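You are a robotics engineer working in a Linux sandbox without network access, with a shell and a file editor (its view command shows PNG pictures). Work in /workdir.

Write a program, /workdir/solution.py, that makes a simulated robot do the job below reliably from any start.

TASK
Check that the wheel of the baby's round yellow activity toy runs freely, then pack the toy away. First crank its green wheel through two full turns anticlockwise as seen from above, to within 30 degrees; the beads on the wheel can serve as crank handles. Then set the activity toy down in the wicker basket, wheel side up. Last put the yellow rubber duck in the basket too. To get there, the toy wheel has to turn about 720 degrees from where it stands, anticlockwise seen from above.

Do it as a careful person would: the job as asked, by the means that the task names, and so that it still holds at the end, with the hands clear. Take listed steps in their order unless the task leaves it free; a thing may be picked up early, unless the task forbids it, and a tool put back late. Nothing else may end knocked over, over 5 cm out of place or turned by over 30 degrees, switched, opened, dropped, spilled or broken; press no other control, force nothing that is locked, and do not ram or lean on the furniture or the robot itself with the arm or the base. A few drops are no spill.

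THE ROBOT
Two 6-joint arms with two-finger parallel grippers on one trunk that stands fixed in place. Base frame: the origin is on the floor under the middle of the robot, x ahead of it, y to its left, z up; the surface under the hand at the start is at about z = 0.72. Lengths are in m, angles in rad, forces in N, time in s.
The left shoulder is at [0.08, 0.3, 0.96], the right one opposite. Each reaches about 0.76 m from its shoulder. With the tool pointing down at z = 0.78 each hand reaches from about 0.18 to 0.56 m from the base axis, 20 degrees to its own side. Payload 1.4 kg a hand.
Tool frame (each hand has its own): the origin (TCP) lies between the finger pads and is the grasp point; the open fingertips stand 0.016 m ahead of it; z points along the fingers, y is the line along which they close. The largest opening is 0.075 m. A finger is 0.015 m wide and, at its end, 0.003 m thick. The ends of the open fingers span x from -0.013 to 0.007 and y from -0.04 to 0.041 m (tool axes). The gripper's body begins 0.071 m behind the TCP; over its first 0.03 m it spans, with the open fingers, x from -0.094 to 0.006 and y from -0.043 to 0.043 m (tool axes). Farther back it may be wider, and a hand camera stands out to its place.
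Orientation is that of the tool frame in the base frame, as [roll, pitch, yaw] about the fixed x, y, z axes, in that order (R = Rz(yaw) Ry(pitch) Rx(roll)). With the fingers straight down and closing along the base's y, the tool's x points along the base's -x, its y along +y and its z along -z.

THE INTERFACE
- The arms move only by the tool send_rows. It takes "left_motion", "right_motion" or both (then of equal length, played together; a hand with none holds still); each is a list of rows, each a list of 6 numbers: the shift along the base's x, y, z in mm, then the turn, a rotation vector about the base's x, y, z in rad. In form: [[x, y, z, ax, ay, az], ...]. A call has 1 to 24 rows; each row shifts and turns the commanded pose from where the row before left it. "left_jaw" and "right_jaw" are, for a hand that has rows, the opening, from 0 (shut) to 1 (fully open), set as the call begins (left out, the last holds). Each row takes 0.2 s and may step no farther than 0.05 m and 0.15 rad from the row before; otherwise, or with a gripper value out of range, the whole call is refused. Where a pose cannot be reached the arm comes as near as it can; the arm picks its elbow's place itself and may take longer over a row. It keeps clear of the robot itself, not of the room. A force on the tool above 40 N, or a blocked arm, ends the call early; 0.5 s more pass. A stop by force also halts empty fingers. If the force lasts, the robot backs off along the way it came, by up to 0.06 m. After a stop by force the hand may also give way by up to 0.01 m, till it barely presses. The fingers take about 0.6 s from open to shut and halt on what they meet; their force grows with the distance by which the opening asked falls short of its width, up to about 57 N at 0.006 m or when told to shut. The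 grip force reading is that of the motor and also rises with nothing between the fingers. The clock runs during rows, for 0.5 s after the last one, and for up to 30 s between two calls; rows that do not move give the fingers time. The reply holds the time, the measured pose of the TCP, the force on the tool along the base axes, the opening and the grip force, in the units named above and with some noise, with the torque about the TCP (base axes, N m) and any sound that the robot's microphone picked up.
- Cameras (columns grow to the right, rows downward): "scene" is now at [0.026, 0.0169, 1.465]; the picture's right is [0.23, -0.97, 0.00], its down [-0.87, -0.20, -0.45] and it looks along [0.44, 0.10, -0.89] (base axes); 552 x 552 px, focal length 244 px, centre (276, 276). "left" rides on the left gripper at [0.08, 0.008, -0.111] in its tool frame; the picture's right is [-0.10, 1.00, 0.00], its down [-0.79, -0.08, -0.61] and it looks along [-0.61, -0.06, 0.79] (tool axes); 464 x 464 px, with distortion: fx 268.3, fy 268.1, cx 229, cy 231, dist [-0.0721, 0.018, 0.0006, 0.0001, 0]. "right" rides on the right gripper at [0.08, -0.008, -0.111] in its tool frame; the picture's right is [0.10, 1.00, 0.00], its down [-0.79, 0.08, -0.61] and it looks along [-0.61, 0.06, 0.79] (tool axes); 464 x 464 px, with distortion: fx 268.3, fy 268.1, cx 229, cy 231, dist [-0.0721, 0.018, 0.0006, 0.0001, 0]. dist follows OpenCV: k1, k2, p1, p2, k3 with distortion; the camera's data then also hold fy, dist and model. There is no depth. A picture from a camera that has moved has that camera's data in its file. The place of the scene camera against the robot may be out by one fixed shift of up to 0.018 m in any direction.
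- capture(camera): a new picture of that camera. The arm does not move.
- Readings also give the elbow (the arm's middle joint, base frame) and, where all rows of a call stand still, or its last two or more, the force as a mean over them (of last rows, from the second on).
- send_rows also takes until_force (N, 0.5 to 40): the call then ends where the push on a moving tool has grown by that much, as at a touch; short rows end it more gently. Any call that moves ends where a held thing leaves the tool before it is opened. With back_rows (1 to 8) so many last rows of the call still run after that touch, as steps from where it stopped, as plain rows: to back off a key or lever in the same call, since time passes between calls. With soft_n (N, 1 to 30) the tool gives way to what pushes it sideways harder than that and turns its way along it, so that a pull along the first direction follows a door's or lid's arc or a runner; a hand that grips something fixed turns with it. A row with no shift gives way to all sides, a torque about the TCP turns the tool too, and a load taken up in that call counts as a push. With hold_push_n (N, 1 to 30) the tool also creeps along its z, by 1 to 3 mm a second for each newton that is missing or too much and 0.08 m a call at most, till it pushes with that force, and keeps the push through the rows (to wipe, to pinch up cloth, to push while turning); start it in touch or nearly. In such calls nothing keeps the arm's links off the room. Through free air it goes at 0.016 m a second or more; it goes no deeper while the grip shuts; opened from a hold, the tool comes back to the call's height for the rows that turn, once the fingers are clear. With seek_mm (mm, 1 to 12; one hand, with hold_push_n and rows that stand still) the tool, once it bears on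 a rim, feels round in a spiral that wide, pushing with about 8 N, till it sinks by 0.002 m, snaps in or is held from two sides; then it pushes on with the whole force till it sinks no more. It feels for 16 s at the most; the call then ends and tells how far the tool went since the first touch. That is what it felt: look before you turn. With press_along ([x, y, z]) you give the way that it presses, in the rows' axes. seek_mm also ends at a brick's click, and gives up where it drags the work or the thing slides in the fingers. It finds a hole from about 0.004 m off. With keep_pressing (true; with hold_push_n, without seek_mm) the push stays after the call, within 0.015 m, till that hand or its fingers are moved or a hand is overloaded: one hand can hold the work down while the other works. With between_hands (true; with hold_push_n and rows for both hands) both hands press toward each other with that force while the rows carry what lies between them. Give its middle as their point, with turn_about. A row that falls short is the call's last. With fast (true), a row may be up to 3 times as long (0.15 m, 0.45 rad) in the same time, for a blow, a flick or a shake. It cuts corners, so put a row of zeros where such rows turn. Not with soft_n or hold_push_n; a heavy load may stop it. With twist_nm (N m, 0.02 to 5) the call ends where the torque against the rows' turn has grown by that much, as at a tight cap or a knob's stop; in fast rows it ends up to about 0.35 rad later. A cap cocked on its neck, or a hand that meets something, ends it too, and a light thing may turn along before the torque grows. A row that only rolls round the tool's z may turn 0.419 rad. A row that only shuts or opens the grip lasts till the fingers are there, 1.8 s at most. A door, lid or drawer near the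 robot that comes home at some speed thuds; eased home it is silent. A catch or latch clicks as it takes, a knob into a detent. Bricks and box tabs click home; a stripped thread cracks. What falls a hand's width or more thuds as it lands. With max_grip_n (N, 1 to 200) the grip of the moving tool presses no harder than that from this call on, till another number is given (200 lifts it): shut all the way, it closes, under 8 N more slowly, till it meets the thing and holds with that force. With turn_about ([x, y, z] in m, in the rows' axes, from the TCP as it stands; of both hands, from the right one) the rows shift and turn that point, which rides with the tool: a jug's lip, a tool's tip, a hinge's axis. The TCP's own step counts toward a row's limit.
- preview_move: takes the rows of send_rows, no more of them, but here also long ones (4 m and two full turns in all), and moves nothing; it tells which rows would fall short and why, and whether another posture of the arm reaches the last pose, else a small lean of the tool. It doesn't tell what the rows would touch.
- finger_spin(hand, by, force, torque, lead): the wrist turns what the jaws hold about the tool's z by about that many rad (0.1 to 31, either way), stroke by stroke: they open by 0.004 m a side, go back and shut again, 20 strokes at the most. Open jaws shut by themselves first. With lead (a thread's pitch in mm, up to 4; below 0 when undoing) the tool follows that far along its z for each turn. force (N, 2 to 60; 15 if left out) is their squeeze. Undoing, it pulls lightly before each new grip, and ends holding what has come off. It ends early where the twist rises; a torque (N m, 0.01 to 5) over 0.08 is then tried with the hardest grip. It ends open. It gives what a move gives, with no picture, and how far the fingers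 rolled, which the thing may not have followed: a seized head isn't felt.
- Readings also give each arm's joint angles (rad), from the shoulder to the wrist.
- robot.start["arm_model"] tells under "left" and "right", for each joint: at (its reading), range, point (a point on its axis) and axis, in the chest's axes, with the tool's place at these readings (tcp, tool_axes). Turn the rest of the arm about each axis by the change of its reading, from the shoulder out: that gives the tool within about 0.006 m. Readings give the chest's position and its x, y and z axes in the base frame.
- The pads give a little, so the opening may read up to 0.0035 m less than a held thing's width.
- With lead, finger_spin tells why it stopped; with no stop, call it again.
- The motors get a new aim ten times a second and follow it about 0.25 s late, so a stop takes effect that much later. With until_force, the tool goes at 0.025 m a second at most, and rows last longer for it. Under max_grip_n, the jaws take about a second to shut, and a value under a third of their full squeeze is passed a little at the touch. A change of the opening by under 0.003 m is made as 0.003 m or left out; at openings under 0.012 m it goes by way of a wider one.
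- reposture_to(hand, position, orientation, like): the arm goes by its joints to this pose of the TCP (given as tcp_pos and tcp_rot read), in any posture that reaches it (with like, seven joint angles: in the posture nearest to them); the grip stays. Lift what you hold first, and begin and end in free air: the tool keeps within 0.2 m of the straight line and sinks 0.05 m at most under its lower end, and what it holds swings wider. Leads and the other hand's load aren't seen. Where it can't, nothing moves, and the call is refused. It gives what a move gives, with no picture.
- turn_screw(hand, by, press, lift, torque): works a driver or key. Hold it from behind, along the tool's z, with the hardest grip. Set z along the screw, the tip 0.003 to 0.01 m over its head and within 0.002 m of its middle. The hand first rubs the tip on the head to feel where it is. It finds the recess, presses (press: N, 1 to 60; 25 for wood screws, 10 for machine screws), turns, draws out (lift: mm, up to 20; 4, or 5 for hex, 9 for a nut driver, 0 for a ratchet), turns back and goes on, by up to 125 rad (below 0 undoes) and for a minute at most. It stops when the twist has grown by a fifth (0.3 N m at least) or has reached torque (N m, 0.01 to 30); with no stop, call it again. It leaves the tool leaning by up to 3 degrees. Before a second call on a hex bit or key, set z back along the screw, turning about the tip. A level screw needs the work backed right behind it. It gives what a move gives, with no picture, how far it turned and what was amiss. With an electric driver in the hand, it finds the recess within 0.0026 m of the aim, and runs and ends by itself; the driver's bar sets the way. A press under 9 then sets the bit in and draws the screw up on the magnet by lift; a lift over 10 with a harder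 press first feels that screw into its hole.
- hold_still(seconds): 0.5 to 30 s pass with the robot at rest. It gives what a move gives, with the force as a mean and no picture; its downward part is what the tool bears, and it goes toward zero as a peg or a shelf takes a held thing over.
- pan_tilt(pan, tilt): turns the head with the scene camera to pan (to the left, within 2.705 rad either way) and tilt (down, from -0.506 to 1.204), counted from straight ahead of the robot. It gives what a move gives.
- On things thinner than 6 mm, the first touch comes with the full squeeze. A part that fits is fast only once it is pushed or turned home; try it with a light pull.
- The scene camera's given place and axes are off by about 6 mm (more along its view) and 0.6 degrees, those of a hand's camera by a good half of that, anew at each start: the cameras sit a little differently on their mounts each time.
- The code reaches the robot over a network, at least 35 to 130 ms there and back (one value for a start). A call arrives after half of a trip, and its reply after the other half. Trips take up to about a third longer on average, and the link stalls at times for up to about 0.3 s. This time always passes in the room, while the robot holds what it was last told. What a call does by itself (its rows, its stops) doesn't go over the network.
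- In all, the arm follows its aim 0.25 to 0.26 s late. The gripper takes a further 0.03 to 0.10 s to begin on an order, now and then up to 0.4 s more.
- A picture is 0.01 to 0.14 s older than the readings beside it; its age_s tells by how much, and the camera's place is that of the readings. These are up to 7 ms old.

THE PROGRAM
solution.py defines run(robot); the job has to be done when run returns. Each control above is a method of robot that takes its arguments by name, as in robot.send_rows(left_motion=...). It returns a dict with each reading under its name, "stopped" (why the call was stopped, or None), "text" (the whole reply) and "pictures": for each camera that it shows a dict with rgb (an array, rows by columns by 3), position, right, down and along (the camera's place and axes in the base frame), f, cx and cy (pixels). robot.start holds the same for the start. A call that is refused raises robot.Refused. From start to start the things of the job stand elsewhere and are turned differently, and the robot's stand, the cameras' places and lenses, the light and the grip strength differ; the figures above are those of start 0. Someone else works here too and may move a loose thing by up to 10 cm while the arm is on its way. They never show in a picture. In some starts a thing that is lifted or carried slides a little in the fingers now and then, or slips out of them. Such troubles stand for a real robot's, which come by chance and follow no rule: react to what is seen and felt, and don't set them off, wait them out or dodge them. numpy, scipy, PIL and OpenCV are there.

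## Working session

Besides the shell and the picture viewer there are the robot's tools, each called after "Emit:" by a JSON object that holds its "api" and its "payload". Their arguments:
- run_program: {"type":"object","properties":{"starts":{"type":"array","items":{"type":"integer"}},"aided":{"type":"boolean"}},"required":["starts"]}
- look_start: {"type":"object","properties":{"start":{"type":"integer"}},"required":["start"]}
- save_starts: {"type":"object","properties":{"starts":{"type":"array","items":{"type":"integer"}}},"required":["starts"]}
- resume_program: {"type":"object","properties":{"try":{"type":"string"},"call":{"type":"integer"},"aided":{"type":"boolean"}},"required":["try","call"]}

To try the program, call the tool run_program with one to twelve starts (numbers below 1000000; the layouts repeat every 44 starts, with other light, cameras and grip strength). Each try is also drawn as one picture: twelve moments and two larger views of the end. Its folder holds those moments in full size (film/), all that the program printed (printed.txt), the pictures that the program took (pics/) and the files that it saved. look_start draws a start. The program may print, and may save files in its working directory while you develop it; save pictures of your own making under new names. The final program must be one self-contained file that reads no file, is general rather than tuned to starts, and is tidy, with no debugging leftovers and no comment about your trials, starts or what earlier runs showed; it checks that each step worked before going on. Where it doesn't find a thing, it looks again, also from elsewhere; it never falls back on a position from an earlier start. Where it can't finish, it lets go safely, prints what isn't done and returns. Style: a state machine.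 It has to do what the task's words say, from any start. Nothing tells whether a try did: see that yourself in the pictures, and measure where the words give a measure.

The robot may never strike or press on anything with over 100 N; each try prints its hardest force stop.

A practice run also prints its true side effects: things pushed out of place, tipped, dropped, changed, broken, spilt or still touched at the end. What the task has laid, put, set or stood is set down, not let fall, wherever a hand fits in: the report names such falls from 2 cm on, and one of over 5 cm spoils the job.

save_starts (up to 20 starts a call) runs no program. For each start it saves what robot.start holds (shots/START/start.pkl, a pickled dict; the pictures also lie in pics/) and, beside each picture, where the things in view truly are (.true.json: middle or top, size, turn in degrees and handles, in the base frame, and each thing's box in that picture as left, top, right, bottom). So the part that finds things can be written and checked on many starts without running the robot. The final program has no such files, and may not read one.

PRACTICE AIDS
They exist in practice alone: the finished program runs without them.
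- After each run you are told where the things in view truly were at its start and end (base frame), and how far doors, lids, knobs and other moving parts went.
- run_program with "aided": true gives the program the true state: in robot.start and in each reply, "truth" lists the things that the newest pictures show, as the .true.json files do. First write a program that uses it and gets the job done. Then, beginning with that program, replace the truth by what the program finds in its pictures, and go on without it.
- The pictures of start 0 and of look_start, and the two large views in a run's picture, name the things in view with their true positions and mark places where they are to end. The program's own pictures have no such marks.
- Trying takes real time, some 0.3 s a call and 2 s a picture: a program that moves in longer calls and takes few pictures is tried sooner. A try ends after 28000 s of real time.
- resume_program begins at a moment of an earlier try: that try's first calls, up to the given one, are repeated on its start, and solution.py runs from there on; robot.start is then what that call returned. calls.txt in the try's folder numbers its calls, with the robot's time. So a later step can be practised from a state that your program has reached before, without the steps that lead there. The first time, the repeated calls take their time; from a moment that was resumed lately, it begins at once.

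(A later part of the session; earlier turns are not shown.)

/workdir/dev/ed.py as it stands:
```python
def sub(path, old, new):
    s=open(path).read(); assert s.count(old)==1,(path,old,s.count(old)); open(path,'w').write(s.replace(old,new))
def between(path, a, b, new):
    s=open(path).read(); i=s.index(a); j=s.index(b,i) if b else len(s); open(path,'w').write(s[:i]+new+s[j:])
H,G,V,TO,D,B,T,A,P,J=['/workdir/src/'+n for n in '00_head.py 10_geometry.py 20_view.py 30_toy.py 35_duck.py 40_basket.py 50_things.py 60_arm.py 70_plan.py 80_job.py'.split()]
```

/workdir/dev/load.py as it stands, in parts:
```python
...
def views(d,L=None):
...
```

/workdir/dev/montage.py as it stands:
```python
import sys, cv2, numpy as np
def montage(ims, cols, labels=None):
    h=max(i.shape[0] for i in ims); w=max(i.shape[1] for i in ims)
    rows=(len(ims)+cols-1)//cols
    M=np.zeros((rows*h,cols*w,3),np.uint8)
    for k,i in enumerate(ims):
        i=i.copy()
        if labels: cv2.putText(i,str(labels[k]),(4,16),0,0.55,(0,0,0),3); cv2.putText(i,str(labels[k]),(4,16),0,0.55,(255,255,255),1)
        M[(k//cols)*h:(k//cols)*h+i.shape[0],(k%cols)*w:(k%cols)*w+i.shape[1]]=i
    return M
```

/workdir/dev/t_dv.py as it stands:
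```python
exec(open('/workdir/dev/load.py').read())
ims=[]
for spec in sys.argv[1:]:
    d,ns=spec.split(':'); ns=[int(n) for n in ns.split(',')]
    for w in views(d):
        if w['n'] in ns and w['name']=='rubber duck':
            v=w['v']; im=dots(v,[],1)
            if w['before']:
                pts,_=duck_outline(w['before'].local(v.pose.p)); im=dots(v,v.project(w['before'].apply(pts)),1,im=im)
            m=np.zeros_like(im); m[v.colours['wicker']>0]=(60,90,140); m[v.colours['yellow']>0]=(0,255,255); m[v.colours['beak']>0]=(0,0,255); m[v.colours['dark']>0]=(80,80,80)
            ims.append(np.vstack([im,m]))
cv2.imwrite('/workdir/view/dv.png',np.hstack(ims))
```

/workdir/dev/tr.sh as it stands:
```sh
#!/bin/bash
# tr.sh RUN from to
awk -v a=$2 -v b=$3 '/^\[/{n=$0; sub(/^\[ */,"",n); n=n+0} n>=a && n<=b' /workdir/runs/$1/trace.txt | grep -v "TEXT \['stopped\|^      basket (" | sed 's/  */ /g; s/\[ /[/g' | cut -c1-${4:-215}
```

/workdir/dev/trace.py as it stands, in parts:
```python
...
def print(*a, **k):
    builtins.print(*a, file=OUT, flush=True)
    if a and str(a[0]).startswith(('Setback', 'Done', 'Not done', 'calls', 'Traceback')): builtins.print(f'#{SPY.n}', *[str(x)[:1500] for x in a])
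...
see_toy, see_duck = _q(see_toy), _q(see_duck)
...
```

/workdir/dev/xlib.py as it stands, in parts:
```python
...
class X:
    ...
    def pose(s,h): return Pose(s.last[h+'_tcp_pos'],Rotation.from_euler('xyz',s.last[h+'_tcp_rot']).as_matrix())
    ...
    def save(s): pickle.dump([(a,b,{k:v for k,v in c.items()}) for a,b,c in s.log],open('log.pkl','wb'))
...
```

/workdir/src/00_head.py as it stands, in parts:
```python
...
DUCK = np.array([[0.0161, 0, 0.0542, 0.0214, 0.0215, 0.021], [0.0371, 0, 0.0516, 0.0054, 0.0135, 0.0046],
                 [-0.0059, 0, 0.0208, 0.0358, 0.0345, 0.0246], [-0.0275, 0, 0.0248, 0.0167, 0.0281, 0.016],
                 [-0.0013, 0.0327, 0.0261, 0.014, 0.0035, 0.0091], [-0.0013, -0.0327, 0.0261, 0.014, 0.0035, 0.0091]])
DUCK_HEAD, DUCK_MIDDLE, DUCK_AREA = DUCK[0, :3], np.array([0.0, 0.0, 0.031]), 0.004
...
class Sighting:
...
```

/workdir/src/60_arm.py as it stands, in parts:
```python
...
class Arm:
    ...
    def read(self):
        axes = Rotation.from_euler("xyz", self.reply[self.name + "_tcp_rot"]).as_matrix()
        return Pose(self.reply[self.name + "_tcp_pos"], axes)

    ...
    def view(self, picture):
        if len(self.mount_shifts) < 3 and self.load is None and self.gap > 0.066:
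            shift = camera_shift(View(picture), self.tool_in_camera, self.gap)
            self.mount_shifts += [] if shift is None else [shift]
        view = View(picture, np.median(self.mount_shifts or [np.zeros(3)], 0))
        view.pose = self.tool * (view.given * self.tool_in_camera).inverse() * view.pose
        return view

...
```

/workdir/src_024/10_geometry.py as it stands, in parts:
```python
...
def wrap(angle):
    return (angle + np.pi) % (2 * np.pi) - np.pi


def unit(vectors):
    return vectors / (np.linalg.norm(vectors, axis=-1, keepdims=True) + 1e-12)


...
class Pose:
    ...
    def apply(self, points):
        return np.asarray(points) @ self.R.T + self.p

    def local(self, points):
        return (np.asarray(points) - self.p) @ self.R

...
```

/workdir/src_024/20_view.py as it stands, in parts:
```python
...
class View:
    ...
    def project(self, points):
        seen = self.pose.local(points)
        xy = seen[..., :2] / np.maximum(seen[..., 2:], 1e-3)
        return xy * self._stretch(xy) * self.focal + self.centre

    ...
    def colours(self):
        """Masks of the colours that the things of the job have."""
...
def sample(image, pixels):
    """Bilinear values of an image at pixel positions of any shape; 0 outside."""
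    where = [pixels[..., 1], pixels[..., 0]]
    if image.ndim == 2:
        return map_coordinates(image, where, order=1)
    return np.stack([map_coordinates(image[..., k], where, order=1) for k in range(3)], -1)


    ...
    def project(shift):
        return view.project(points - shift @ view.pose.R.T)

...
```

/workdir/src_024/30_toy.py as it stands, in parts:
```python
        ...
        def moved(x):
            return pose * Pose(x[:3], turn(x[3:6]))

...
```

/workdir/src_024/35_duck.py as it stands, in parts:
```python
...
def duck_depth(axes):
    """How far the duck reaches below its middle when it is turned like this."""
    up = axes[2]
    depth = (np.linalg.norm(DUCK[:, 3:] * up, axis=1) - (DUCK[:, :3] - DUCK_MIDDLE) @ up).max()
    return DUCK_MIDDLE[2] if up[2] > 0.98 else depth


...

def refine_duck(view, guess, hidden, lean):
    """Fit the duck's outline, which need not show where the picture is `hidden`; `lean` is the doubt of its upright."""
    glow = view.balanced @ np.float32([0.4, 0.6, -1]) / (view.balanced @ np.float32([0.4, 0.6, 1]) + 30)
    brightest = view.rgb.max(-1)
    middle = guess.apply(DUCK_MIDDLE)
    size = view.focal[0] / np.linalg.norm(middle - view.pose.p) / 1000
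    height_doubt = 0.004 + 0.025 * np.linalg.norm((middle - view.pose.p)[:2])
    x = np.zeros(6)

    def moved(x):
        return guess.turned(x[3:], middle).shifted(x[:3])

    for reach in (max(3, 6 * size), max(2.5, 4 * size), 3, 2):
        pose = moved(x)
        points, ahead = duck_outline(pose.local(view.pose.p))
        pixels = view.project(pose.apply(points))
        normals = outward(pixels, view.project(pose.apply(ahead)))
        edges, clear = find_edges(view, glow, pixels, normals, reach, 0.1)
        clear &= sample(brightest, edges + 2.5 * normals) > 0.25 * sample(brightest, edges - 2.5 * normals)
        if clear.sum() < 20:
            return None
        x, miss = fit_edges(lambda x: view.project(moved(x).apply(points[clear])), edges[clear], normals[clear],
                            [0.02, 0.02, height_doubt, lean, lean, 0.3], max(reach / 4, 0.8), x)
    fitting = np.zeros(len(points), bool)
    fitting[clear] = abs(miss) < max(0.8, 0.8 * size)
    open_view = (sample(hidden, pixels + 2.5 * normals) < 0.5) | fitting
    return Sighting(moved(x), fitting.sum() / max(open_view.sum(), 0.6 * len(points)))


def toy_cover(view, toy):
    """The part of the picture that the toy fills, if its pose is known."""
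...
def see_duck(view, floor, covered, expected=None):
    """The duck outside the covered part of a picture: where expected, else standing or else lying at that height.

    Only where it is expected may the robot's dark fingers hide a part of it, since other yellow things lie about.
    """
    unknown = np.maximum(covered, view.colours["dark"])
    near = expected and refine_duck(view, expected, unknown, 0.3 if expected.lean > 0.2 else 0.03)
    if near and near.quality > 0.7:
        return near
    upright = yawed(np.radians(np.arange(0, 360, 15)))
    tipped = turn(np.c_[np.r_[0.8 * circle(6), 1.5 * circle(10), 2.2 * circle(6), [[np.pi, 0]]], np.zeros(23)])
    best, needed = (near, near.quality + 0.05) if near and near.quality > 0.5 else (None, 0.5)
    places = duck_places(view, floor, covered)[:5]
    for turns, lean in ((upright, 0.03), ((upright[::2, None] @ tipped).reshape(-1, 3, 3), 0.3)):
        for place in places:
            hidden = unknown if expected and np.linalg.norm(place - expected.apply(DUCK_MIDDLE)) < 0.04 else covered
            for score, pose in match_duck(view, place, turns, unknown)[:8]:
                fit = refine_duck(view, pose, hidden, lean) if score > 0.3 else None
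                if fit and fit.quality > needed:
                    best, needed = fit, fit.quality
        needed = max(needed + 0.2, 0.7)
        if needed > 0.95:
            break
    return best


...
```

View /workdir/view/dv.png

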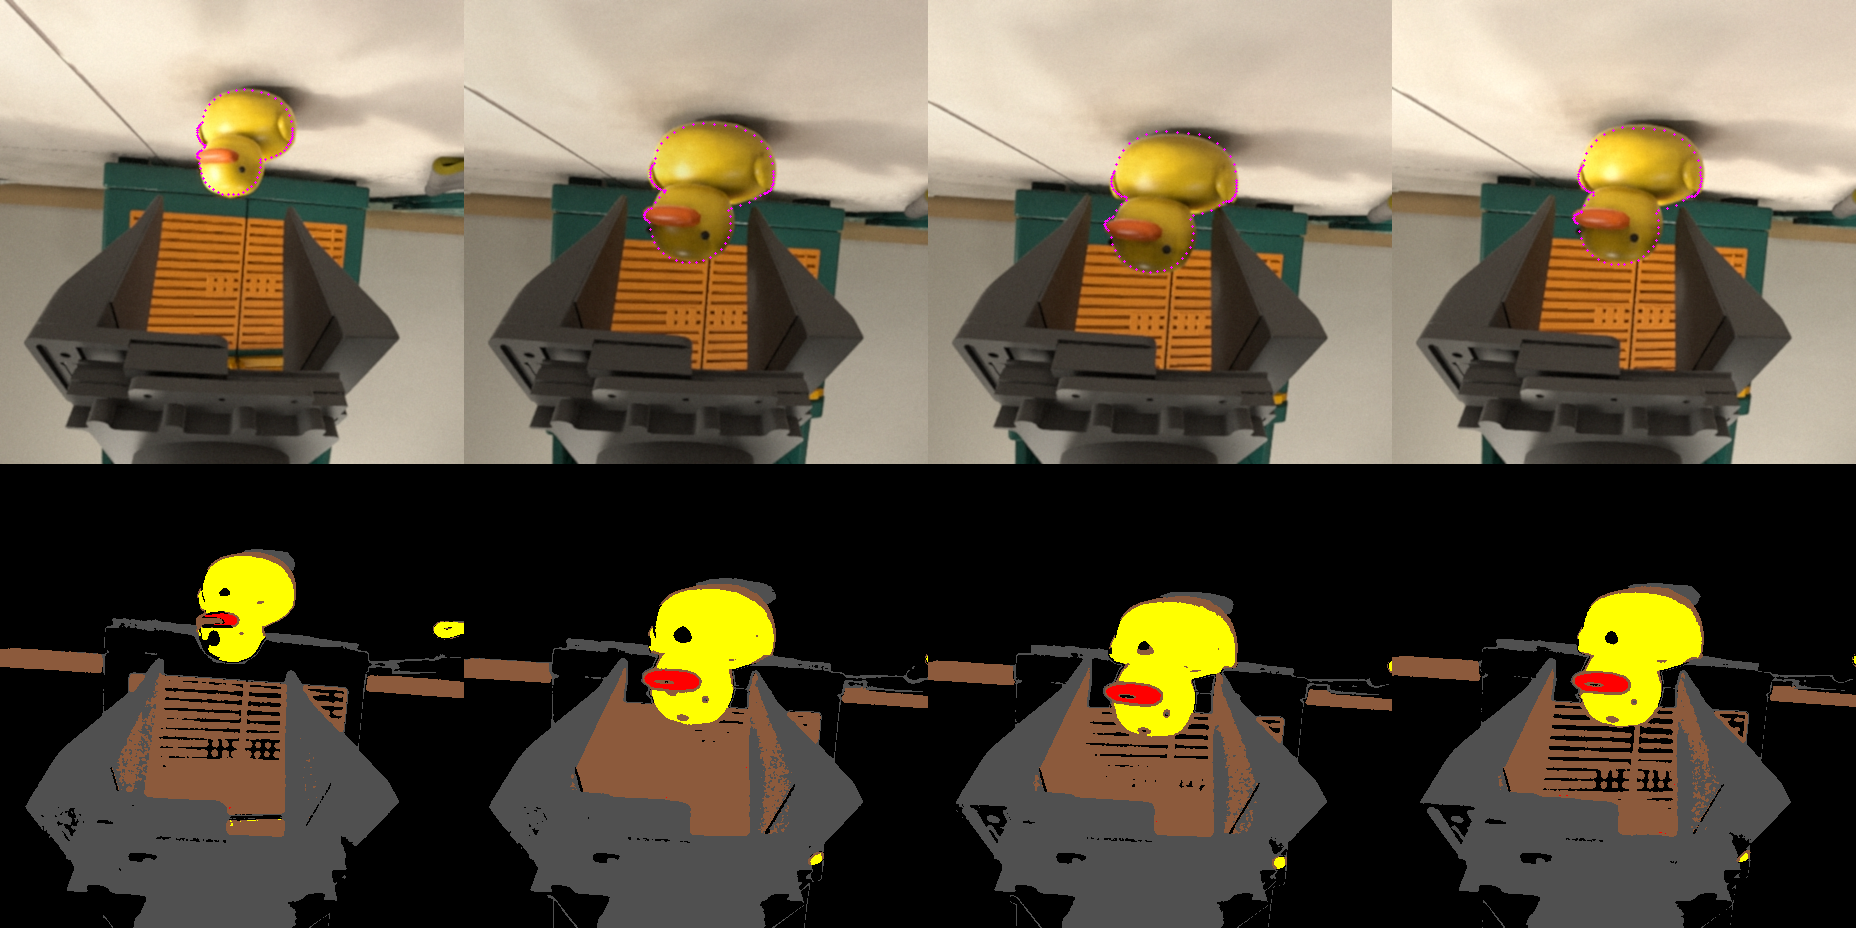

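```bash
cd /workdir; cat > dev/t_beak.py <<'E'
exec(open('/workdir/dev/load.py').read())
rows=[]
for f in sorted(glob.glob('/workdir/runs/02[2458]*/log.pkl')):
    d=f.split('/')[3]
    for w in views(d):
        if w['name']!='rubber duck' or w['before'] is None or w['held']: continue
        v=w['v']; unknown=np.maximum(toy_cover(v,w['toy']),v.colours['dark'])
        s=refine_duck(v,w['before'],unknown,0.03)
        if not s or s.quality<0.5: continue
        eye=s.pose.local(v.pose.p); facing=unit(eye-DUCK_HEAD)[0]
        pts=DUCK[1,:3]+np.outer(np.linspace(-.6,.6,5),[0,DUCK[1,4],0])+[0.003,0,0]
        share=sample(v.colours['beak'],v.project(s.pose.apply(pts))).mean()
        rows.append((facing,share,s.quality,np.linalg.norm(eye)))
R=np.array(rows); np.save('/tmp/beak.npy',R)
for a in np.arange(-1,1,0.2):
    m=(R[:,0]>=a)&(R[:,0]<a+.2)
    if m.any(): print('%.1f n %d'%(a,m.sum()),'share pct',np.percentile(R[m,1],[0,5,25,50,75,100]).round(2),'q',np.percentile(R[m,2],[0,5,25,50]).round(2))
E
time python3 dev/t_beak.py; grep -n "beak" src/20_view.py
```

```text
-1.0 n 32 share pct [0. 0. 0. 0. 0. 0.] q [0.7  0.76 0.81 0.92]
-0.8 n 20 share pct [0. 0. 0. 0. 0. 0.] q [0.86 0.87 0.92 0.96]
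-0.6 n 65 share pct [0.   0.   0.   0.   0.   0.19] q [0.52 0.65 0.87 0.93]
-0.4 n 40 share pct [0.   0.   0.   0.08 0.2  0.44] q [0.5  0.52 0.6  0.76]
-0.2 n 4 share pct [0.68 0.71 0.81 0.86 0.91 1.  ] q [0.51 0.53 0.58 0.61]
-0.0 n 13 share pct [0.   0.   0.89 1.   1.   1.  ] q [0.5  0.52 0.6  0.66]
0.2 n 49 share pct [0.   0.   0.97 1.   1.   1.  ] q [0.51 0.53 0.61 0.78]
0.4 n 96 share pct [0.   0.32 0.81 1.   1.   1.  ] q [0.51 0.6  0.78 0.84]
0.6 n 60 share pct [0.2  0.39 1.   1.   1.   1.  ] q [0.53 0.68 0.82 0.86]
0.8 n 83 share pct [0.   0.06 0.82 1.   1.   1.  ] q [0.6  0.68 0.78 0.85]
59:            "beak": ((hue < 26) | (hue > 345)) & (sat > 0.62) & (sat + val > 1.05),
real	0m26.588s
user	0m24.430s
sys	0m1.908s
```

```bash
cd /workdir; python3 - <<'E'
exec(open('dev/ed.py').read())
sub(D,'''def refine_duck(view, guess, hidden, lean):''','''def beak_doubt(view, pose):
    """How much the colours speak against the beak's showing or being hidden, which the outline does not tell."""
    facing = unit(pose.local(view.pose.p) - DUCK_HEAD)[0]
    beak = DUCK[1, :3] + [0.003, 0, 0] + np.outer(np.linspace(-0.008, 0.008, 5), [0, 1, 0])
    shown = sample(view.colours["beak"], view.project(pose.apply(beak))).mean()
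    return 0.15 * shown * (facing < -0.4) + 0.08 * (1 - shown) * (facing > 0.3)


def refine_duck(view, guess, hidden, lean):''')
sub(D,'''    return Sighting(moved(x), fitting.sum() / max(open_view.sum(), 0.6 * len(points)))
''','''    quality = fitting.sum() / max(open_view.sum(), 0.6 * len(points))
    return Sighting(moved(x), quality - beak_doubt(view, moved(x)) * (size > 0.5))
''')
sub(D,"(near, near.quality + 0.05)","(near, near.quality + 0.08)")
E
cat > dev/t_beak2.py <<'E'
exec(open('/workdir/dev/load.py').read())
doubt=beak_doubt
tot={}
for f in sorted(glob.glob('/workdir/runs/'+sys.argv[1]+'*/log.pkl')):
    d=f.split('/')[3]
    for w in views(d):
        if w['name']!='rubber duck' or w['before'] is None or w['held']: continue
        v=w['v']; cover=toy_cover(v,w['toy']); b=w['before']; floor=b.apply(DUCK_MIDDLE)[2]-duck_depth(b.R); res=[]
        for exp in (b,None):
            for mode in ('old','new'):
                beak_doubt=doubt if mode=='new' else (lambda *a:0)
                s=see_duck(v,floor,cover,exp)
                r='none' if s is None else 'same' if np.linalg.norm(s.pose.apply(DUCK_HEAD)-b.apply(DUCK_HEAD))<0.03 and abs(wrap(s.pose.yaw-b.yaw))<0.6 else 'diff'
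                k=(exp is not None,mode,r); tot[k]=tot.get(k,0)+1; res.append((r,s and round(s.quality,2)))
        if res[0][0]!=res[1][0] or res[2][0]!=res[3][0]: print(d,w['n'],res,flush=True)
for k in sorted(tot): print(k,tot[k])
E
(timeout 550 python3 dev/t_beak2.py 028 > /tmp/b1.txt 2>&1 &  timeout 550 python3 dev/t_beak2.py 024 > /tmp/b2.txt 2>&1; wait); cat /tmp/b1.txt /tmp/b2.txt
```

```text
028_start145 218 [('same', np.float64(0.71)), ('same', np.float64(0.7)), ('diff', np.float64(0.78)), ('same', np.float64(0.72))]
028_start145 220 [('diff', np.float64(0.72)), ('same', np.float64(0.71)), ('diff', np.float64(0.71)), ('same', np.float64(0.64))]
028_start145 240 [('same', np.float64(0.7)), ('same', np.float64(0.69)), ('diff', np.float64(0.74)), ('same', np.float64(0.67))]
028_start145 260 [('same', np.float64(0.74)), ('same', np.float64(0.73)), ('diff', np.float64(0.76)), ('same', np.float64(0.72))]
028_start145 262 [('same', np.float64(0.68)), ('same', np.float64(0.67)), ('diff', np.float64(0.73)), ('same', np.float64(0.66))]
028_start145 279 [('same', np.float64(0.75)), ('same', np.float64(0.72)), ('diff', np.float64(0.78)), ('same', np.float64(0.71))]
028_start145 281 [('diff', np.float64(0.7)), ('same', np.float64(0.69)), ('diff', np.float64(0.7)), ('same', np.float64(0.66))]
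028_start145 298 [('same', np.float64(0.75)), ('same', np.float64(0.73)), ('diff', np.float64(0.74)), ('same', np.float64(0.71))]
028_start145 300 [('same', np.float64(0.71)), ('same', np.float64(0.7)), ('diff', np.float64(0.7)), ('same', np.float64(0.67))]
028_start155 295 [('same', np.float64(0.51)), ('none', None), ('same', np.float64(0.53)), ('none', None)]
(False, 'new', 'diff') 3
(False, 'new', 'none') 4
(False, 'new', 'same') 116
(False, 'old', 'diff') 12
(False, 'old', 'none') 3
(False, 'old', 'same') 108
(True, 'new', 'diff') 3
(True, 'new', 'none') 3
(True, 'new', 'same') 117
(True, 'old', 'diff') 5
(True, 'old', 'none') 2
(True, 'old', 'same') 116
024_start105 297 [('same', np.float64(0.66)), ('same', np.float64(0.66)), ('diff', np.float64(0.62)), ('same', np.float64(0.59))]
024_start107 257 [('diff', np.float64(0.65)), ('same', np.float64(0.59)), ('diff', np.float64(0.77)), ('diff', np.float64(0.7))]
024_start113 203 [('same', np.float64(0.65)), ('same', np.float64(0.65)), ('diff', np.float64(0.7)), ('same', np.float64(0.62))]
024_start113 205 [('same', np.float64(0.64)), ('same', np.float64(0.64)), ('diff', np.float64(0.62)), ('same', np.float64(0.59))]
(False, 'new', 'diff') 7
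(False, 'new', 'none') 2
(False, 'new', 'same') 129
(False, 'old', 'diff') 10
(False, 'old', 'none') 2
(False, 'old', 'same') 126
(True, 'new', 'diff') 5
(True, 'new', 'none') 2
(True, 'new', 'same') 131
(True, 'old', 'diff') 6
(True, 'old', 'none') 2
(True, 'old', 'same') 130
```

```bash
cd /workdir; python3 dev/t_dv.py 028_start155:295 024_start107:257 024_start102:171 028_start145:371; dev/tr.sh 028_start155 280 300 | cut -c1-170
```

```text
[284 326.1] release
 #288 duck q 0.52 at [0.398 0.356 0.761] yaw -120 lean 0.0 in tool [-3.8 2.1 58.2] miss [-6.4 -5.2 54.6] gap 0.0619 rise 3 
[288 329.4] survey
 basket by head (array([0.397, 0.252, 0.721]), 107.8, 0.94)
[292 338.2] decide
[292 338.2] verify
 #295 toy q 0.80 at [0.408 0.2 0.747] yaw 96 lean 0.0 in tool [-96.2 -53.3 210.9] turned 718.4 skew [2.1 -1.3] gap 0.0619 rise 3 
 #295 duck q 0.51 at [0.391 0.348 0.779] yaw -119 lean 0.0 in tool [-53. 76.7 178.1] miss [-68. -72.1 173.1] gap 0.0619 rise 3 
[295 342.5] finish
Done: the wheel turned 718 degrees; the toy and the duck are in the basket.
calls 297 time 347.2 cpu 28
```

View /workdir/view/dv.png

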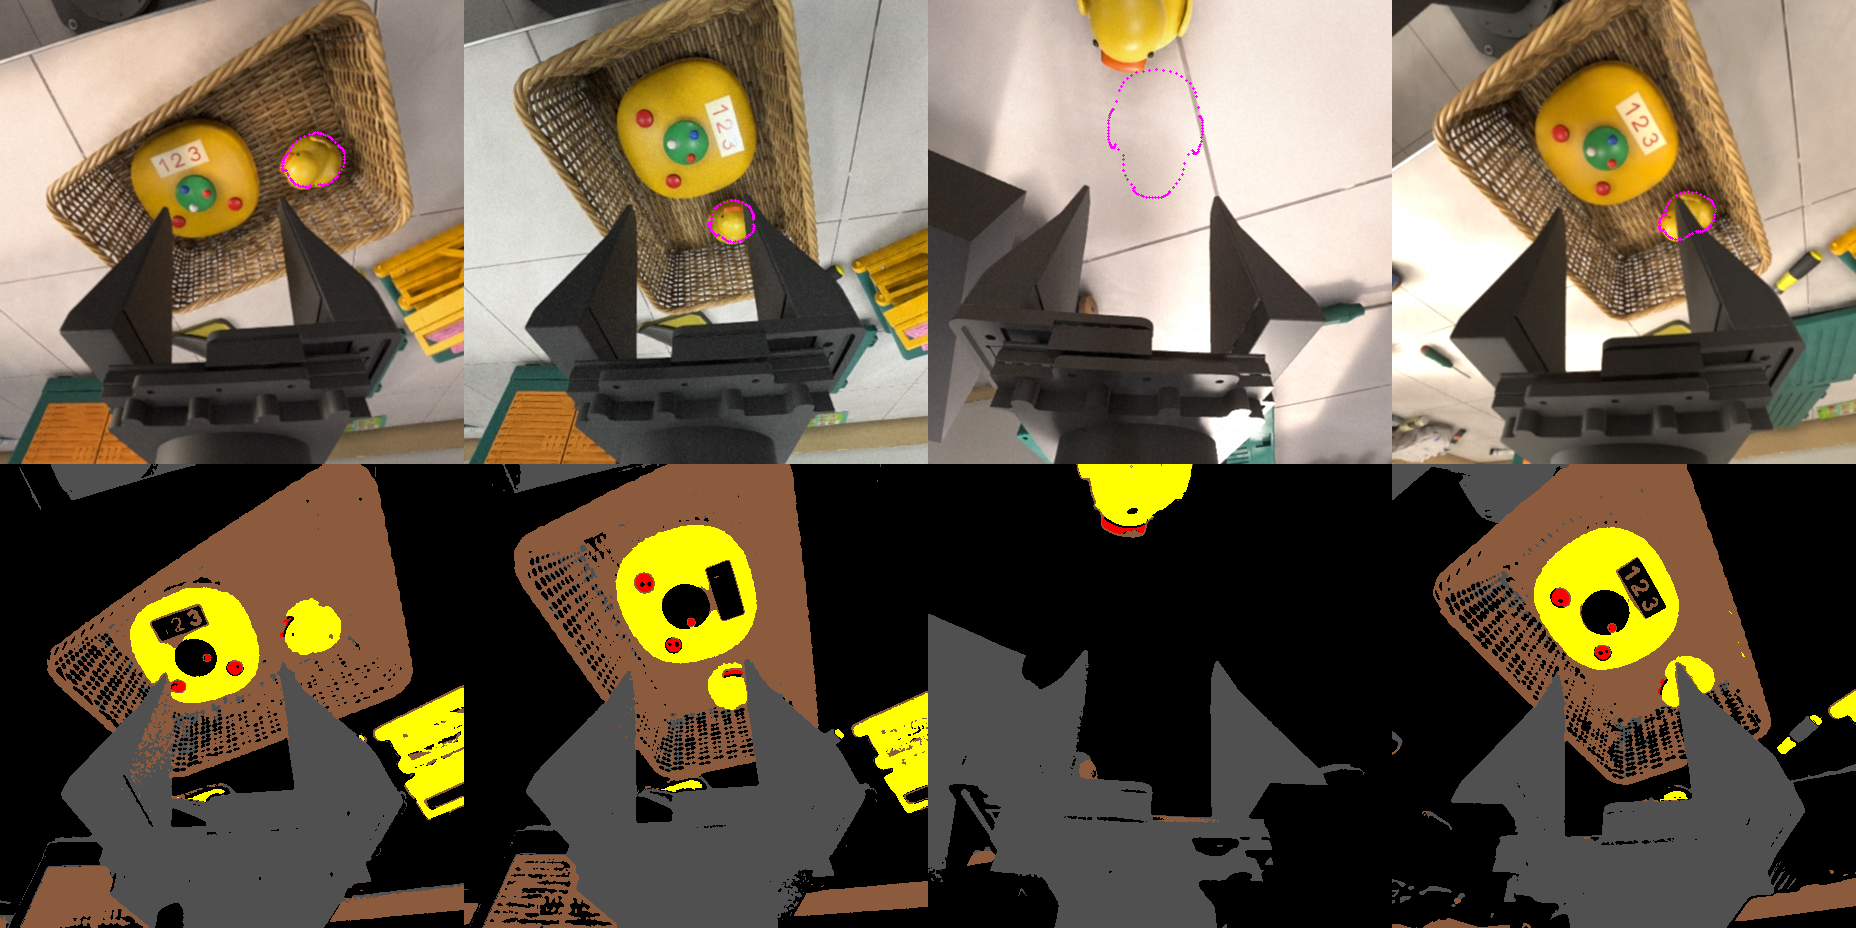

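```bash
cd /workdir; python3 - <<'E'
exec(open('dev/ed.py').read())
between(D,'def beak_doubt','def refine_duck','''def beak_doubt(view, pose):
    """In a low view, whose outline does not tell front from back: how much the beak's colour speaks against a pose."""
    facing, _, steepness = unit(pose.local(view.pose.p) - DUCK_HEAD)
    beak = DUCK[1, :3] + [0.003, 0, 0] + np.outer(np.linspace(-0.008, 0.008, 5), [0, 1, 0])
    shown = sample(view.colours["beak"], view.project(pose.apply(beak))).mean()
    return (steepness < 0.6) * (0.15 * shown * (facing < -0.4) + 0.08 * (1 - shown) * (facing > 0.3))


''')
sub(D,"quality - beak_doubt(view, moved(x)) * (size > 0.5))","quality - beak_doubt(view, moved(x)))")
E
awk 'length>120' src/*.py; (timeout 550 python3 dev/t_beak2.py 028 > /tmp/b1.txt 2>&1 &  timeout 550 python3 dev/t_beak2.py 027 > /tmp/b2.txt 2>&1; wait); sed 's/np.float64//g' /tmp/b1.txt /tmp/b2.txt
```

```text
028_start145 218 [('same', (0.71)), ('same', (0.7)), ('diff', (0.78)), ('same', (0.72))]
028_start145 220 [('diff', (0.72)), ('same', (0.71)), ('diff', (0.71)), ('same', (0.64))]
028_start145 240 [('same', (0.7)), ('same', (0.69)), ('diff', (0.74)), ('same', (0.67))]
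028_start145 260 [('same', (0.74)), ('same', (0.73)), ('diff', (0.76)), ('same', (0.72))]
028_start145 262 [('same', (0.68)), ('same', (0.67)), ('diff', (0.73)), ('same', (0.66))]
028_start145 279 [('same', (0.75)), ('same', (0.72)), ('diff', (0.78)), ('same', (0.71))]
028_start145 281 [('diff', (0.7)), ('same', (0.69)), ('diff', (0.7)), ('same', (0.66))]
028_start145 298 [('same', (0.75)), ('same', (0.73)), ('diff', (0.74)), ('same', (0.71))]
028_start145 300 [('same', (0.71)), ('same', (0.7)), ('diff', (0.7)), ('same', (0.67))]
(False, 'new', 'diff') 3
(False, 'new', 'none') 3
(False, 'new', 'same') 117
(False, 'old', 'diff') 12
(False, 'old', 'none') 3
(False, 'old', 'same') 108
(True, 'new', 'diff') 3
(True, 'new', 'none') 2
(True, 'new', 'same') 118
(True, 'old', 'diff') 5
(True, 'old', 'none') 2
(True, 'old', 'same') 116
(False, 'new', 'diff') 9
(False, 'new', 'none') 1
(False, 'new', 'same') 90
(False, 'old', 'diff') 9
(False, 'old', 'none') 1
(False, 'old', 'same') 90
(True, 'new', 'diff') 7
(True, 'new', 'none') 1
(True, 'new', 'same') 92
(True, 'old', 'diff') 7
(True, 'old', 'none') 1
(True, 'old', 'same') 92
```

```bash
cd /workdir; for r in 027_start11 027_start13 027_start8 027_start5; do echo == $r; n=$(grep -n "rubber duck slipped out of the left" runs/$r/trace.txt | tail -1 | cut -d: -f1); tail -n +$n runs/$r/trace.txt | grep "duck\|Setback\|lowered\|search" | grep -v "basket (" | sed 's/  */ /g' | cut -c1-130 | head -14; done
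```

```text
== 027_start11
Setback: the rubber duck slipped out of the left hand
 plan right rubber duck cost 12.8 yaw -3 tilt 24 stroke 0 stop False
 #315 duck q 0.70 at [ 0.643 -0.04 0.762] yaw -2 lean 0.0 in tool [-54.6 6.2 80.9] miss [-71.3 -32.5 50.1] gap 0.0678 
 plan right rubber duck cost 19.0 yaw -3 tilt 40 stroke 0 stop True
 #320 duck q 0.58 at [ 0.639 -0.04 0.767] yaw -2 lean 0.0 in tool [ 2.9 2.2 66.4] miss [-33.1 -14.8 52.5] gap 0.0678 
 #322 duck q 0.66 at [ 0.638 -0.04 0.765] yaw -1 lean 0.0 in tool [ 2. 1.1 32.8] miss [-13.6 -6.2 26.4] gap 0.0678 
 #324 duck q 0.69 at [ 0.638 -0.041 0.766] yaw 1 lean 0.0 in tool [-2.3 0.7 8.6] miss [-1.9 -1.4 5.4] gap 0.0678 
 #326 duck q 0.70 at [ 0.638 -0.04 0.765] yaw 1 lean 0.0 in tool [-5. 0.9 3.3] miss [-0.6 -1.2 -0.4] gap 0.0678 
 lowered: miss [ 4.3 3. 12.5] trail [ 4.8 2.9 13.5] z [19.2 16.3 12.6 10.7 10.6 10.2] Fz [1.5, 0.9, 2.3, 3.0, 4.5, 4.6]
 #340 duck q 0.61 at [ 0.447 -0.001 0.766] yaw 0 lean 0.0 in tool [-3.7 0.3 66.1] miss [-38.8 -15.1 47.3] gap 0.0622 
 plan left rubber duck cost 3.5 yaw -113 tilt -8 stroke 0 stop False
 #350 duck q 0.77 at [ 0.457 -0.017 0.751] yaw -4 lean 0.0 in tool [-5.2 17.7 90.7] miss [-19.3 10.3 86.8] gap 0.068 
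 plan left rubber duck cost 3.0 yaw -112 tilt -8 stroke 0 stop False
 #355 duck q 0.78 at [ 0.456 -0.017 0.752] yaw -3 lean 0.0 in tool [-6.5 0. 72. ] miss [-6.7 -3.5 68.7] gap 0.068 
== 027_start13
Setback: the rubber duck slipped out of the left hand
 plan left rubber duck cost 8.6 yaw -102 tilt -16 stroke 0 stop False
 #305 duck q 0.56 at [0.476 0.004 0.756] yaw -111 lean 50.3 in tool [-5. 2.3 83. ] miss [-17.8 -11.7 77.1] gap 0.0679 
 plan left rubber duck cost 11.5 yaw -102 tilt -16 stroke 0 stop False
 #310 duck q 0.78 at [0.477 0.004 0.757] yaw -96 lean 40.0 in tool [-3.6 -3.7 77.4] miss [-14.6 -15.2 71.4] gap 0.0679 
 #312 duck q 0.88 at [0.476 0.004 0.756] yaw -97 lean 38.9 in tool [-3. -1.8 32.7] miss [-6. -7. 28.3] gap 0.0679 
 #314 duck q 0.96 at [0.478 0.005 0.755] yaw -98 lean 38.4 in tool [-4.7 -3.6 20.7] miss [-1.1 -5.4 17.3] gap 0.0679 
 #316 duck q 0.94 at [0.48 0.006 0.754] yaw -99 lean 38.0 in tool [-4.8 -3.7 19.7] miss [-1. -5.3 16.3] gap 0.0679 
 #318 duck q 0.96 at [0.482 0.006 0.753] yaw -98 lean 37.7 in tool [-4.4 -3.5 19.8] miss [-1.4 -5.5 16.3] gap 0.0679 
 #321 duck q 0.71 at [0.529 0.005 0.754] yaw -119 lean 0.0 in tool [ 40.1 23.1 -26.1] miss [-42.2 -4.2 -39.1] gap 0.0679 
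 plan left rubber duck cost 12.9 yaw -116 tilt -24 stroke 0 stop False
 #327 duck q 0.71 at [0.531 0.009 0.754] yaw -120 lean 0.0 in tool [ 5.2 0.5 60.5] miss [-26.9 -16.2 49.1] gap 0.0679 
 #330 duck q 0.81 at [0.532 0.01 0.754] yaw -120 lean 0.0 in tool [-1.1 -0.8 26.3] miss [-10. -6.7 20.2] gap 0.0679 
 #332 duck q 0.82 at [0.532 0.011 0.754] yaw -119 lean 0.0 in tool [-2.1 2.1 7.7] miss [-4.1 -0.1 3.5] gap 0.0679 
== 027_start8
Setback: the rubber duck slipped out of the left hand
[237 289.0] search
 #240 rubber duck NOT SEEN 
 #243 rubber duck NOT SEEN 
 #246 duck q 0.59 at [0.403 0.326 0.749] yaw -103 lean 0.0 in tool [ -6. 201. 207.8] miss [-116.9 -158.5 204.9] gap 0.0752 
 #249 rubber duck NOT SEEN 
 #252 rubber duck NOT SEEN 
 #255 duck q 0.55 at [0.407 0.329 0.756] yaw -139 lean 0.0 in tool [-24.1 -6.5 199.1] miss [-20.7 7.8 195.8] gap 0.0752 
Done: the wheel turned 714 degrees; the toy and the duck are in the basket.
== 027_start5
Setback: the rubber duck slipped out of the left hand
[267 320.0] search
 #270 rubber duck NOT SEEN 
 #273 rubber duck NOT SEEN 
 #276 rubber duck NOT SEEN 
 #279 duck q 0.60 at [0.317 0.416 0.755] yaw -82 lean 0.0 in tool [ 9. 101. 201.4] miss [ 12.1 -105.8 199.4] gap 0.075 
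 #282 duck q 0.56 at [0.318 0.415 0.753] yaw -82 lean 0.0 in tool [ 19.9 58.8 205.5] miss [ 30. -60.8 203.4] gap 0.075 
Done: the wheel turned 716 degrees; the toy and the duck are in the basket.
```

```bash
cd /workdir; python3 dev/t_dv.py 027_start8:243,249,252 027_start5:273
```

```text
(no output)
```

View /workdir/view/dv.png

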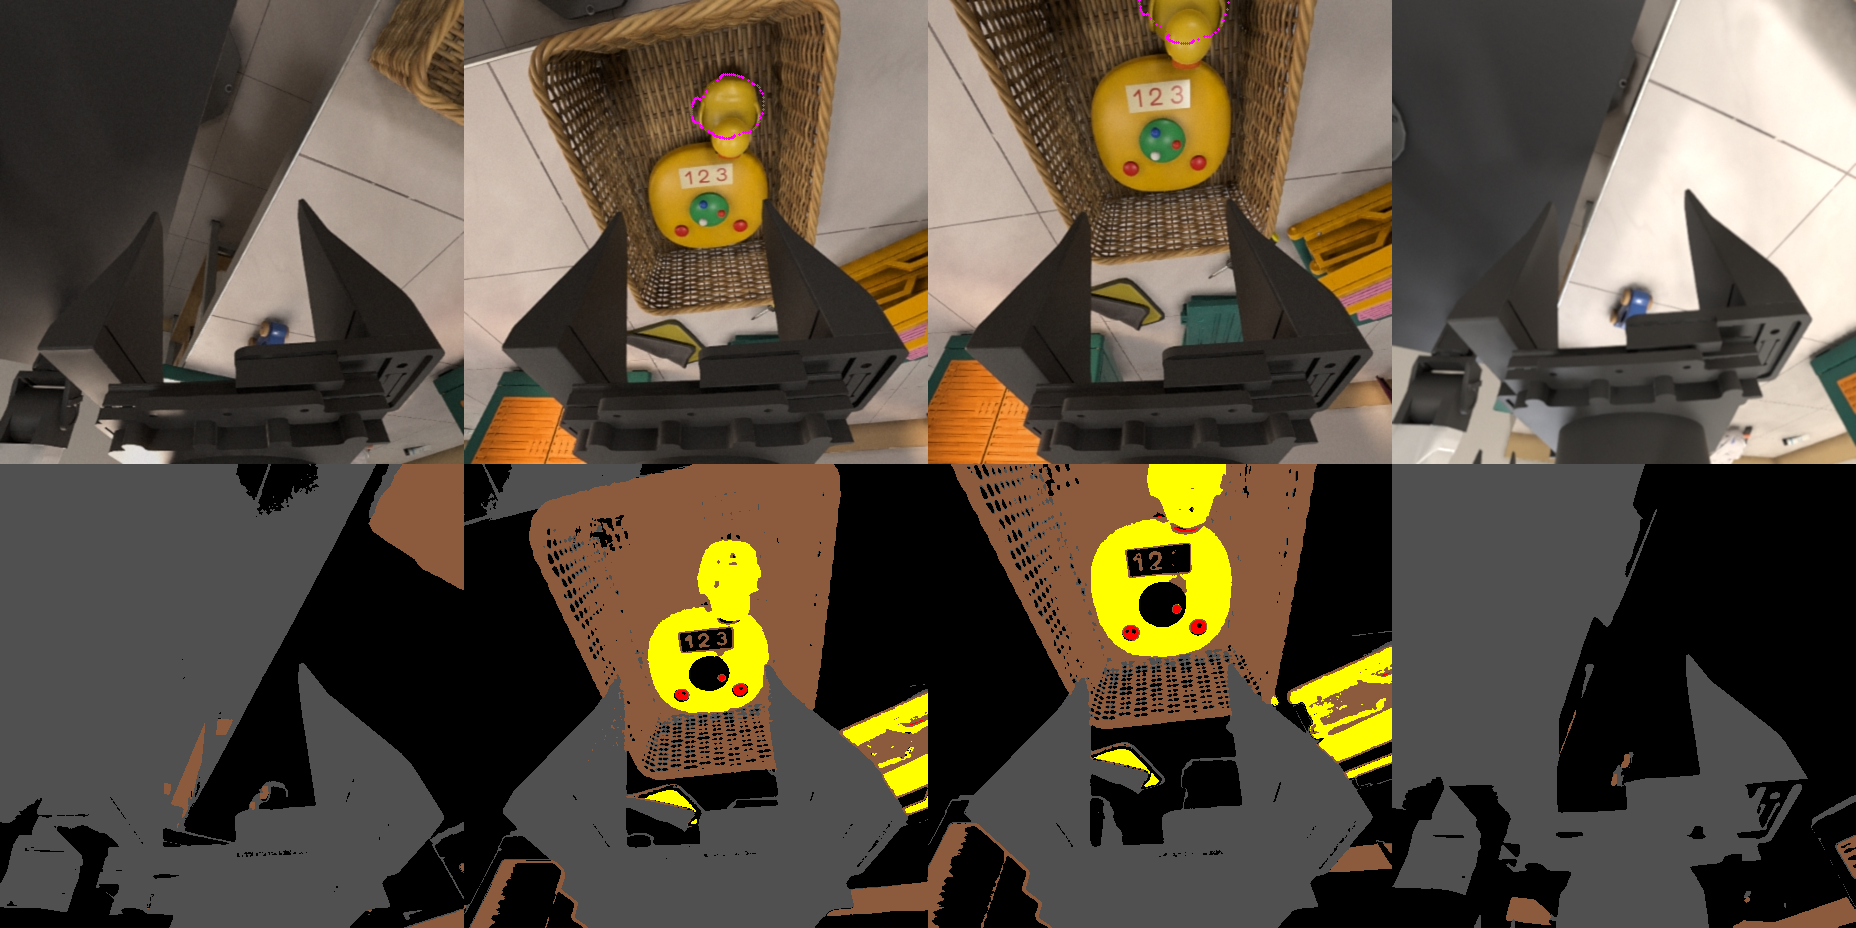

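```bash
cd /workdir; cat src/20_view.py
```

```text
# ---------------------------------------------------------------- pictures

class View:
    """One picture with its camera; `mount_shift` corrects the camera's place along its own axes."""

    def __init__(self, picture, mount_shift=np.zeros(3)):
        self.rgb = np.asarray(picture["rgb"], np.float32)
        axes = np.array([picture["right"], picture["down"], picture["along"]], float).T
        self.given = Pose(picture["position"], turn(rotvec(axes)))
        self.pose = self.given * Pose(mount_shift)
        self.focal = np.array([picture["f"], picture.get("fy", picture["f"])])
        self.centre = np.array([picture["cx"], picture["cy"]])
        self.radial = np.asarray(picture.get("dist", [0.0, 0.0]), float)[:2]

    def _stretch(self, xy):
        square = np.minimum((xy * xy).sum(-1, keepdims=True), 2.5)
        return 1 + self.radial[0] * square + self.radial[1] * square ** 2

    def project(self, points):
        seen = self.pose.local(points)
        xy = seen[..., :2] / np.maximum(seen[..., 2:], 1e-3)
        return xy * self._stretch(xy) * self.focal + self.centre

    def rays(self, pixels):
        xy = bent = (np.asarray(pixels, float) - self.centre) / self.focal
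        for _ in range(5):
            xy = bent / self._stretch(xy)
        return unit(np.concatenate([xy, np.ones_like(xy[..., :1])], -1)) @ self.pose.R.T

    def on_level(self, pixels, z):
        """Where the rays through these pixels meet the level plane at height z."""
        rays = self.rays(pixels)
        return self.pose.p + rays * (z - self.pose.p[2]) / np.minimum(rays[..., 2:], -1e-3)

    def holds(self, pixels, border=1):
        return ((pixels >= border) & (pixels <= np.array(self.rgb.shape[1::-1]) - 1 - border)).all(-1)

    @cached_property
    def balanced(self):
        """The picture with the colour cast of the pale surfaces taken out."""
        rgb = cv2.GaussianBlur(self.rgb, (0, 0), 0.6)
        high, low = rgb.max(-1), rgb.min(-1)
        pale = (high > 110) & (high < 250) & (low > 0.72 * high)
        if pale.sum() < 0.04 * pale.size:
            return rgb
        cast = np.median(rgb[pale] / rgb[pale].mean(-1, keepdims=True), 0)
        return (rgb / cast).astype(np.float32)

    @cached_property
    def colours(self):
        """Masks of the colours that the things of the job have."""
        hue, sat, val = cv2.split(cv2.cvtColor(self.balanced / 255, cv2.COLOR_RGB2HSV))
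        shaded_yellow = (hue > 40) & (hue < 60) & (sat > 0.55) & (hue + 40 * sat > 68) & (val > 0.2)
        masks = {
            "yellow": (hue > 40) & (hue < 72) & (sat > 0.35) & ((sat + val > 1.3) | shaded_yellow),
            "glare": (hue > 48) & (hue < 72) & (sat > 0.2) & (val > 0.9),
            "green": (hue > 95) & (hue < 162) & (sat > 0.3) & (val > 0.15),
            "red": ((hue < 16) | (hue > 335)) & (sat > 0.45) & (val > 0.25),
            "beak": ((hue < 26) | (hue > 345)) & (sat > 0.62) & (sat + val > 1.05),
            "blue": (hue > 195) & (hue < 255) & (sat > 0.4) & (val > 0.18),
            "pale": (sat < 0.33) & (val > 0.42),
            "vivid": ((hue < 10) | (hue > 85)) & (sat > 0.35) & (val > 0.15),
            "dark": (sat < 0.3) & (val < 0.36),
            "wicker": (hue > 15) & (hue < 50) & (sat > 0.25) & (sat + val < 1.5) & (val > 0.1) & ~shaded_yellow,
        }
        return {name: mask.astype(np.float32) for name, mask in masks.items()}


def sample(image, pixels):
    """Bilinear values of an image at pixel positions of any shape; 0 outside."""
    where = [pixels[..., 1], pixels[..., 0]]
    if image.ndim == 2:
        return map_coordinates(image, where, order=1)
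    return np.stack([map_coordinates(image[..., k], where, order=1) for k in range(3)], -1)


def blobs(mask, least):
    """Pixel lists (column, row) of the connected patches of a mask, the largest first."""
    _, labels, stats, _ = cv2.connectedComponentsWithStats((mask > 0).astype(np.uint8))
    order = [k for k in np.argsort(-stats[:, cv2.CC_STAT_AREA]) if k and stats[k, cv2.CC_STAT_AREA] >= least]
    return [np.argwhere(labels == k)[:, ::-1].astype(np.float32) for k in order[:25]]


def outward(pixels, ahead):
    """Unit normals of an outline that runs from `pixels` to `ahead`."""
    step = ahead - pixels
    return unit(np.stack([-step[..., 1], step[..., 0]], -1))


def find_edges(view, image, pixels, normals, reach, least):
    """The steepest fall of `image` along each normal within `reach` pixels, and whether it is a clear one."""
    steps = np.arange(-reach - 1.5, reach + 1.51, 0.25)
    line = pixels[:, None] + normals[:, None] * steps[:, None]
    values = sample(image, line)
    fall = (values[:, :-12] - values[:, 12:]) * (view.holds(line[:, :-12]) & view.holds(line[:, 12:]))
    steps = steps[6:-6]
    peak, at = fall.max(1), steps[fall.argmax(1)]
    weight = np.clip(fall - 0.6 * peak[:, None], 0, None) * (abs(steps - at[:, None]) < 2)
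    offset = weight @ steps / (weight.sum(1) + 1e-9)
    return pixels + normals * offset[:, None], (peak > least) & (abs(at) < reach)


def fit_edges(project, edges, normals, spread, tolerance, start=None):
    """Parameters, held near 0 by their `spread`, that put project(parameters) on the edges; and the misses left."""
    spread = np.asarray(spread, float)
    x = np.zeros(len(spread)) if start is None else start / spread

    def misses(scaled):
        return ((project(scaled * spread) - edges) * normals).sum(-1)

    for _ in range(2):
        miss = misses(x)
        slope = np.stack([(misses(x + 1e-3 * e) - miss) / 1e-3 for e in np.eye(len(x))], 1)
        step = np.zeros(len(x))
        for width in (4 * tolerance, 2 * tolerance, tolerance, tolerance):
            weight = 1 / (1 + ((miss + slope @ step) / width) ** 2) ** 2 / tolerance ** 2
            normal = slope.T @ (slope * weight[:, None]) + np.eye(len(x))
            step = -np.linalg.solve(normal, slope.T @ (weight * miss) + x)
        x = x + step
    return x * spread, misses(x)


def camera_shift(view, tool_in_camera, gap):
    """How far a hand camera sits from its given place, judged by the outline of the fingers; None if unclear."""
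    points, ahead = [], []
    for (a, b), count in zip(zip(FINGER_OUTLINE, FINGER_OUTLINE[1:]), (10, 4, 2, 7, 6)):
        row = a + np.outer((np.arange(count) + 0.5) / count, b - a) + [0, gap / 2, 0]
        points += [row, row * [1, -1, 1]]
        ahead += [row - 1e-3 * (b - a), (row + 1e-3 * (b - a)) * [1, -1, 1]]
    tool = view.pose * tool_in_camera
    points, ahead = tool.apply(np.concatenate(points)), tool.apply(np.concatenate(ahead))

    def project(shift):
        return view.project(points - shift @ view.pose.R.T)

    normals = outward(view.project(points), view.project(ahead))
    light = cv2.GaussianBlur(view.rgb[..., :2].mean(-1), (0, 0), 0.7)
    grid = np.stack(np.meshgrid(np.arange(-9, 10), np.arange(-9, 10), np.arange(-9, 10) * 1.8), -1)
    grid = grid.reshape(-1, 1, 3) * 1e-3
    pixels, shade = project(grid), np.log(light + 20)
    contrast = np.clip(sample(shade, pixels + 2 * normals) - sample(shade, pixels - 2 * normals), -0.5, 0.5)
    shift = grid[contrast.mean(1).argmax(), 0]
    for reach in (3, 2):
        edges, clear = find_edges(view, -light, project(shift), normals, reach, 20)
        if clear.mean() < 0.7:
            return None
        shift, miss = fit_edges(lambda s: project(s)[clear], edges[clear], normals[clear], [0.02] * 3, 0.7, shift)
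    return shift if (abs(miss) < 0.8).sum() > 0.7 * len(points) else None
```

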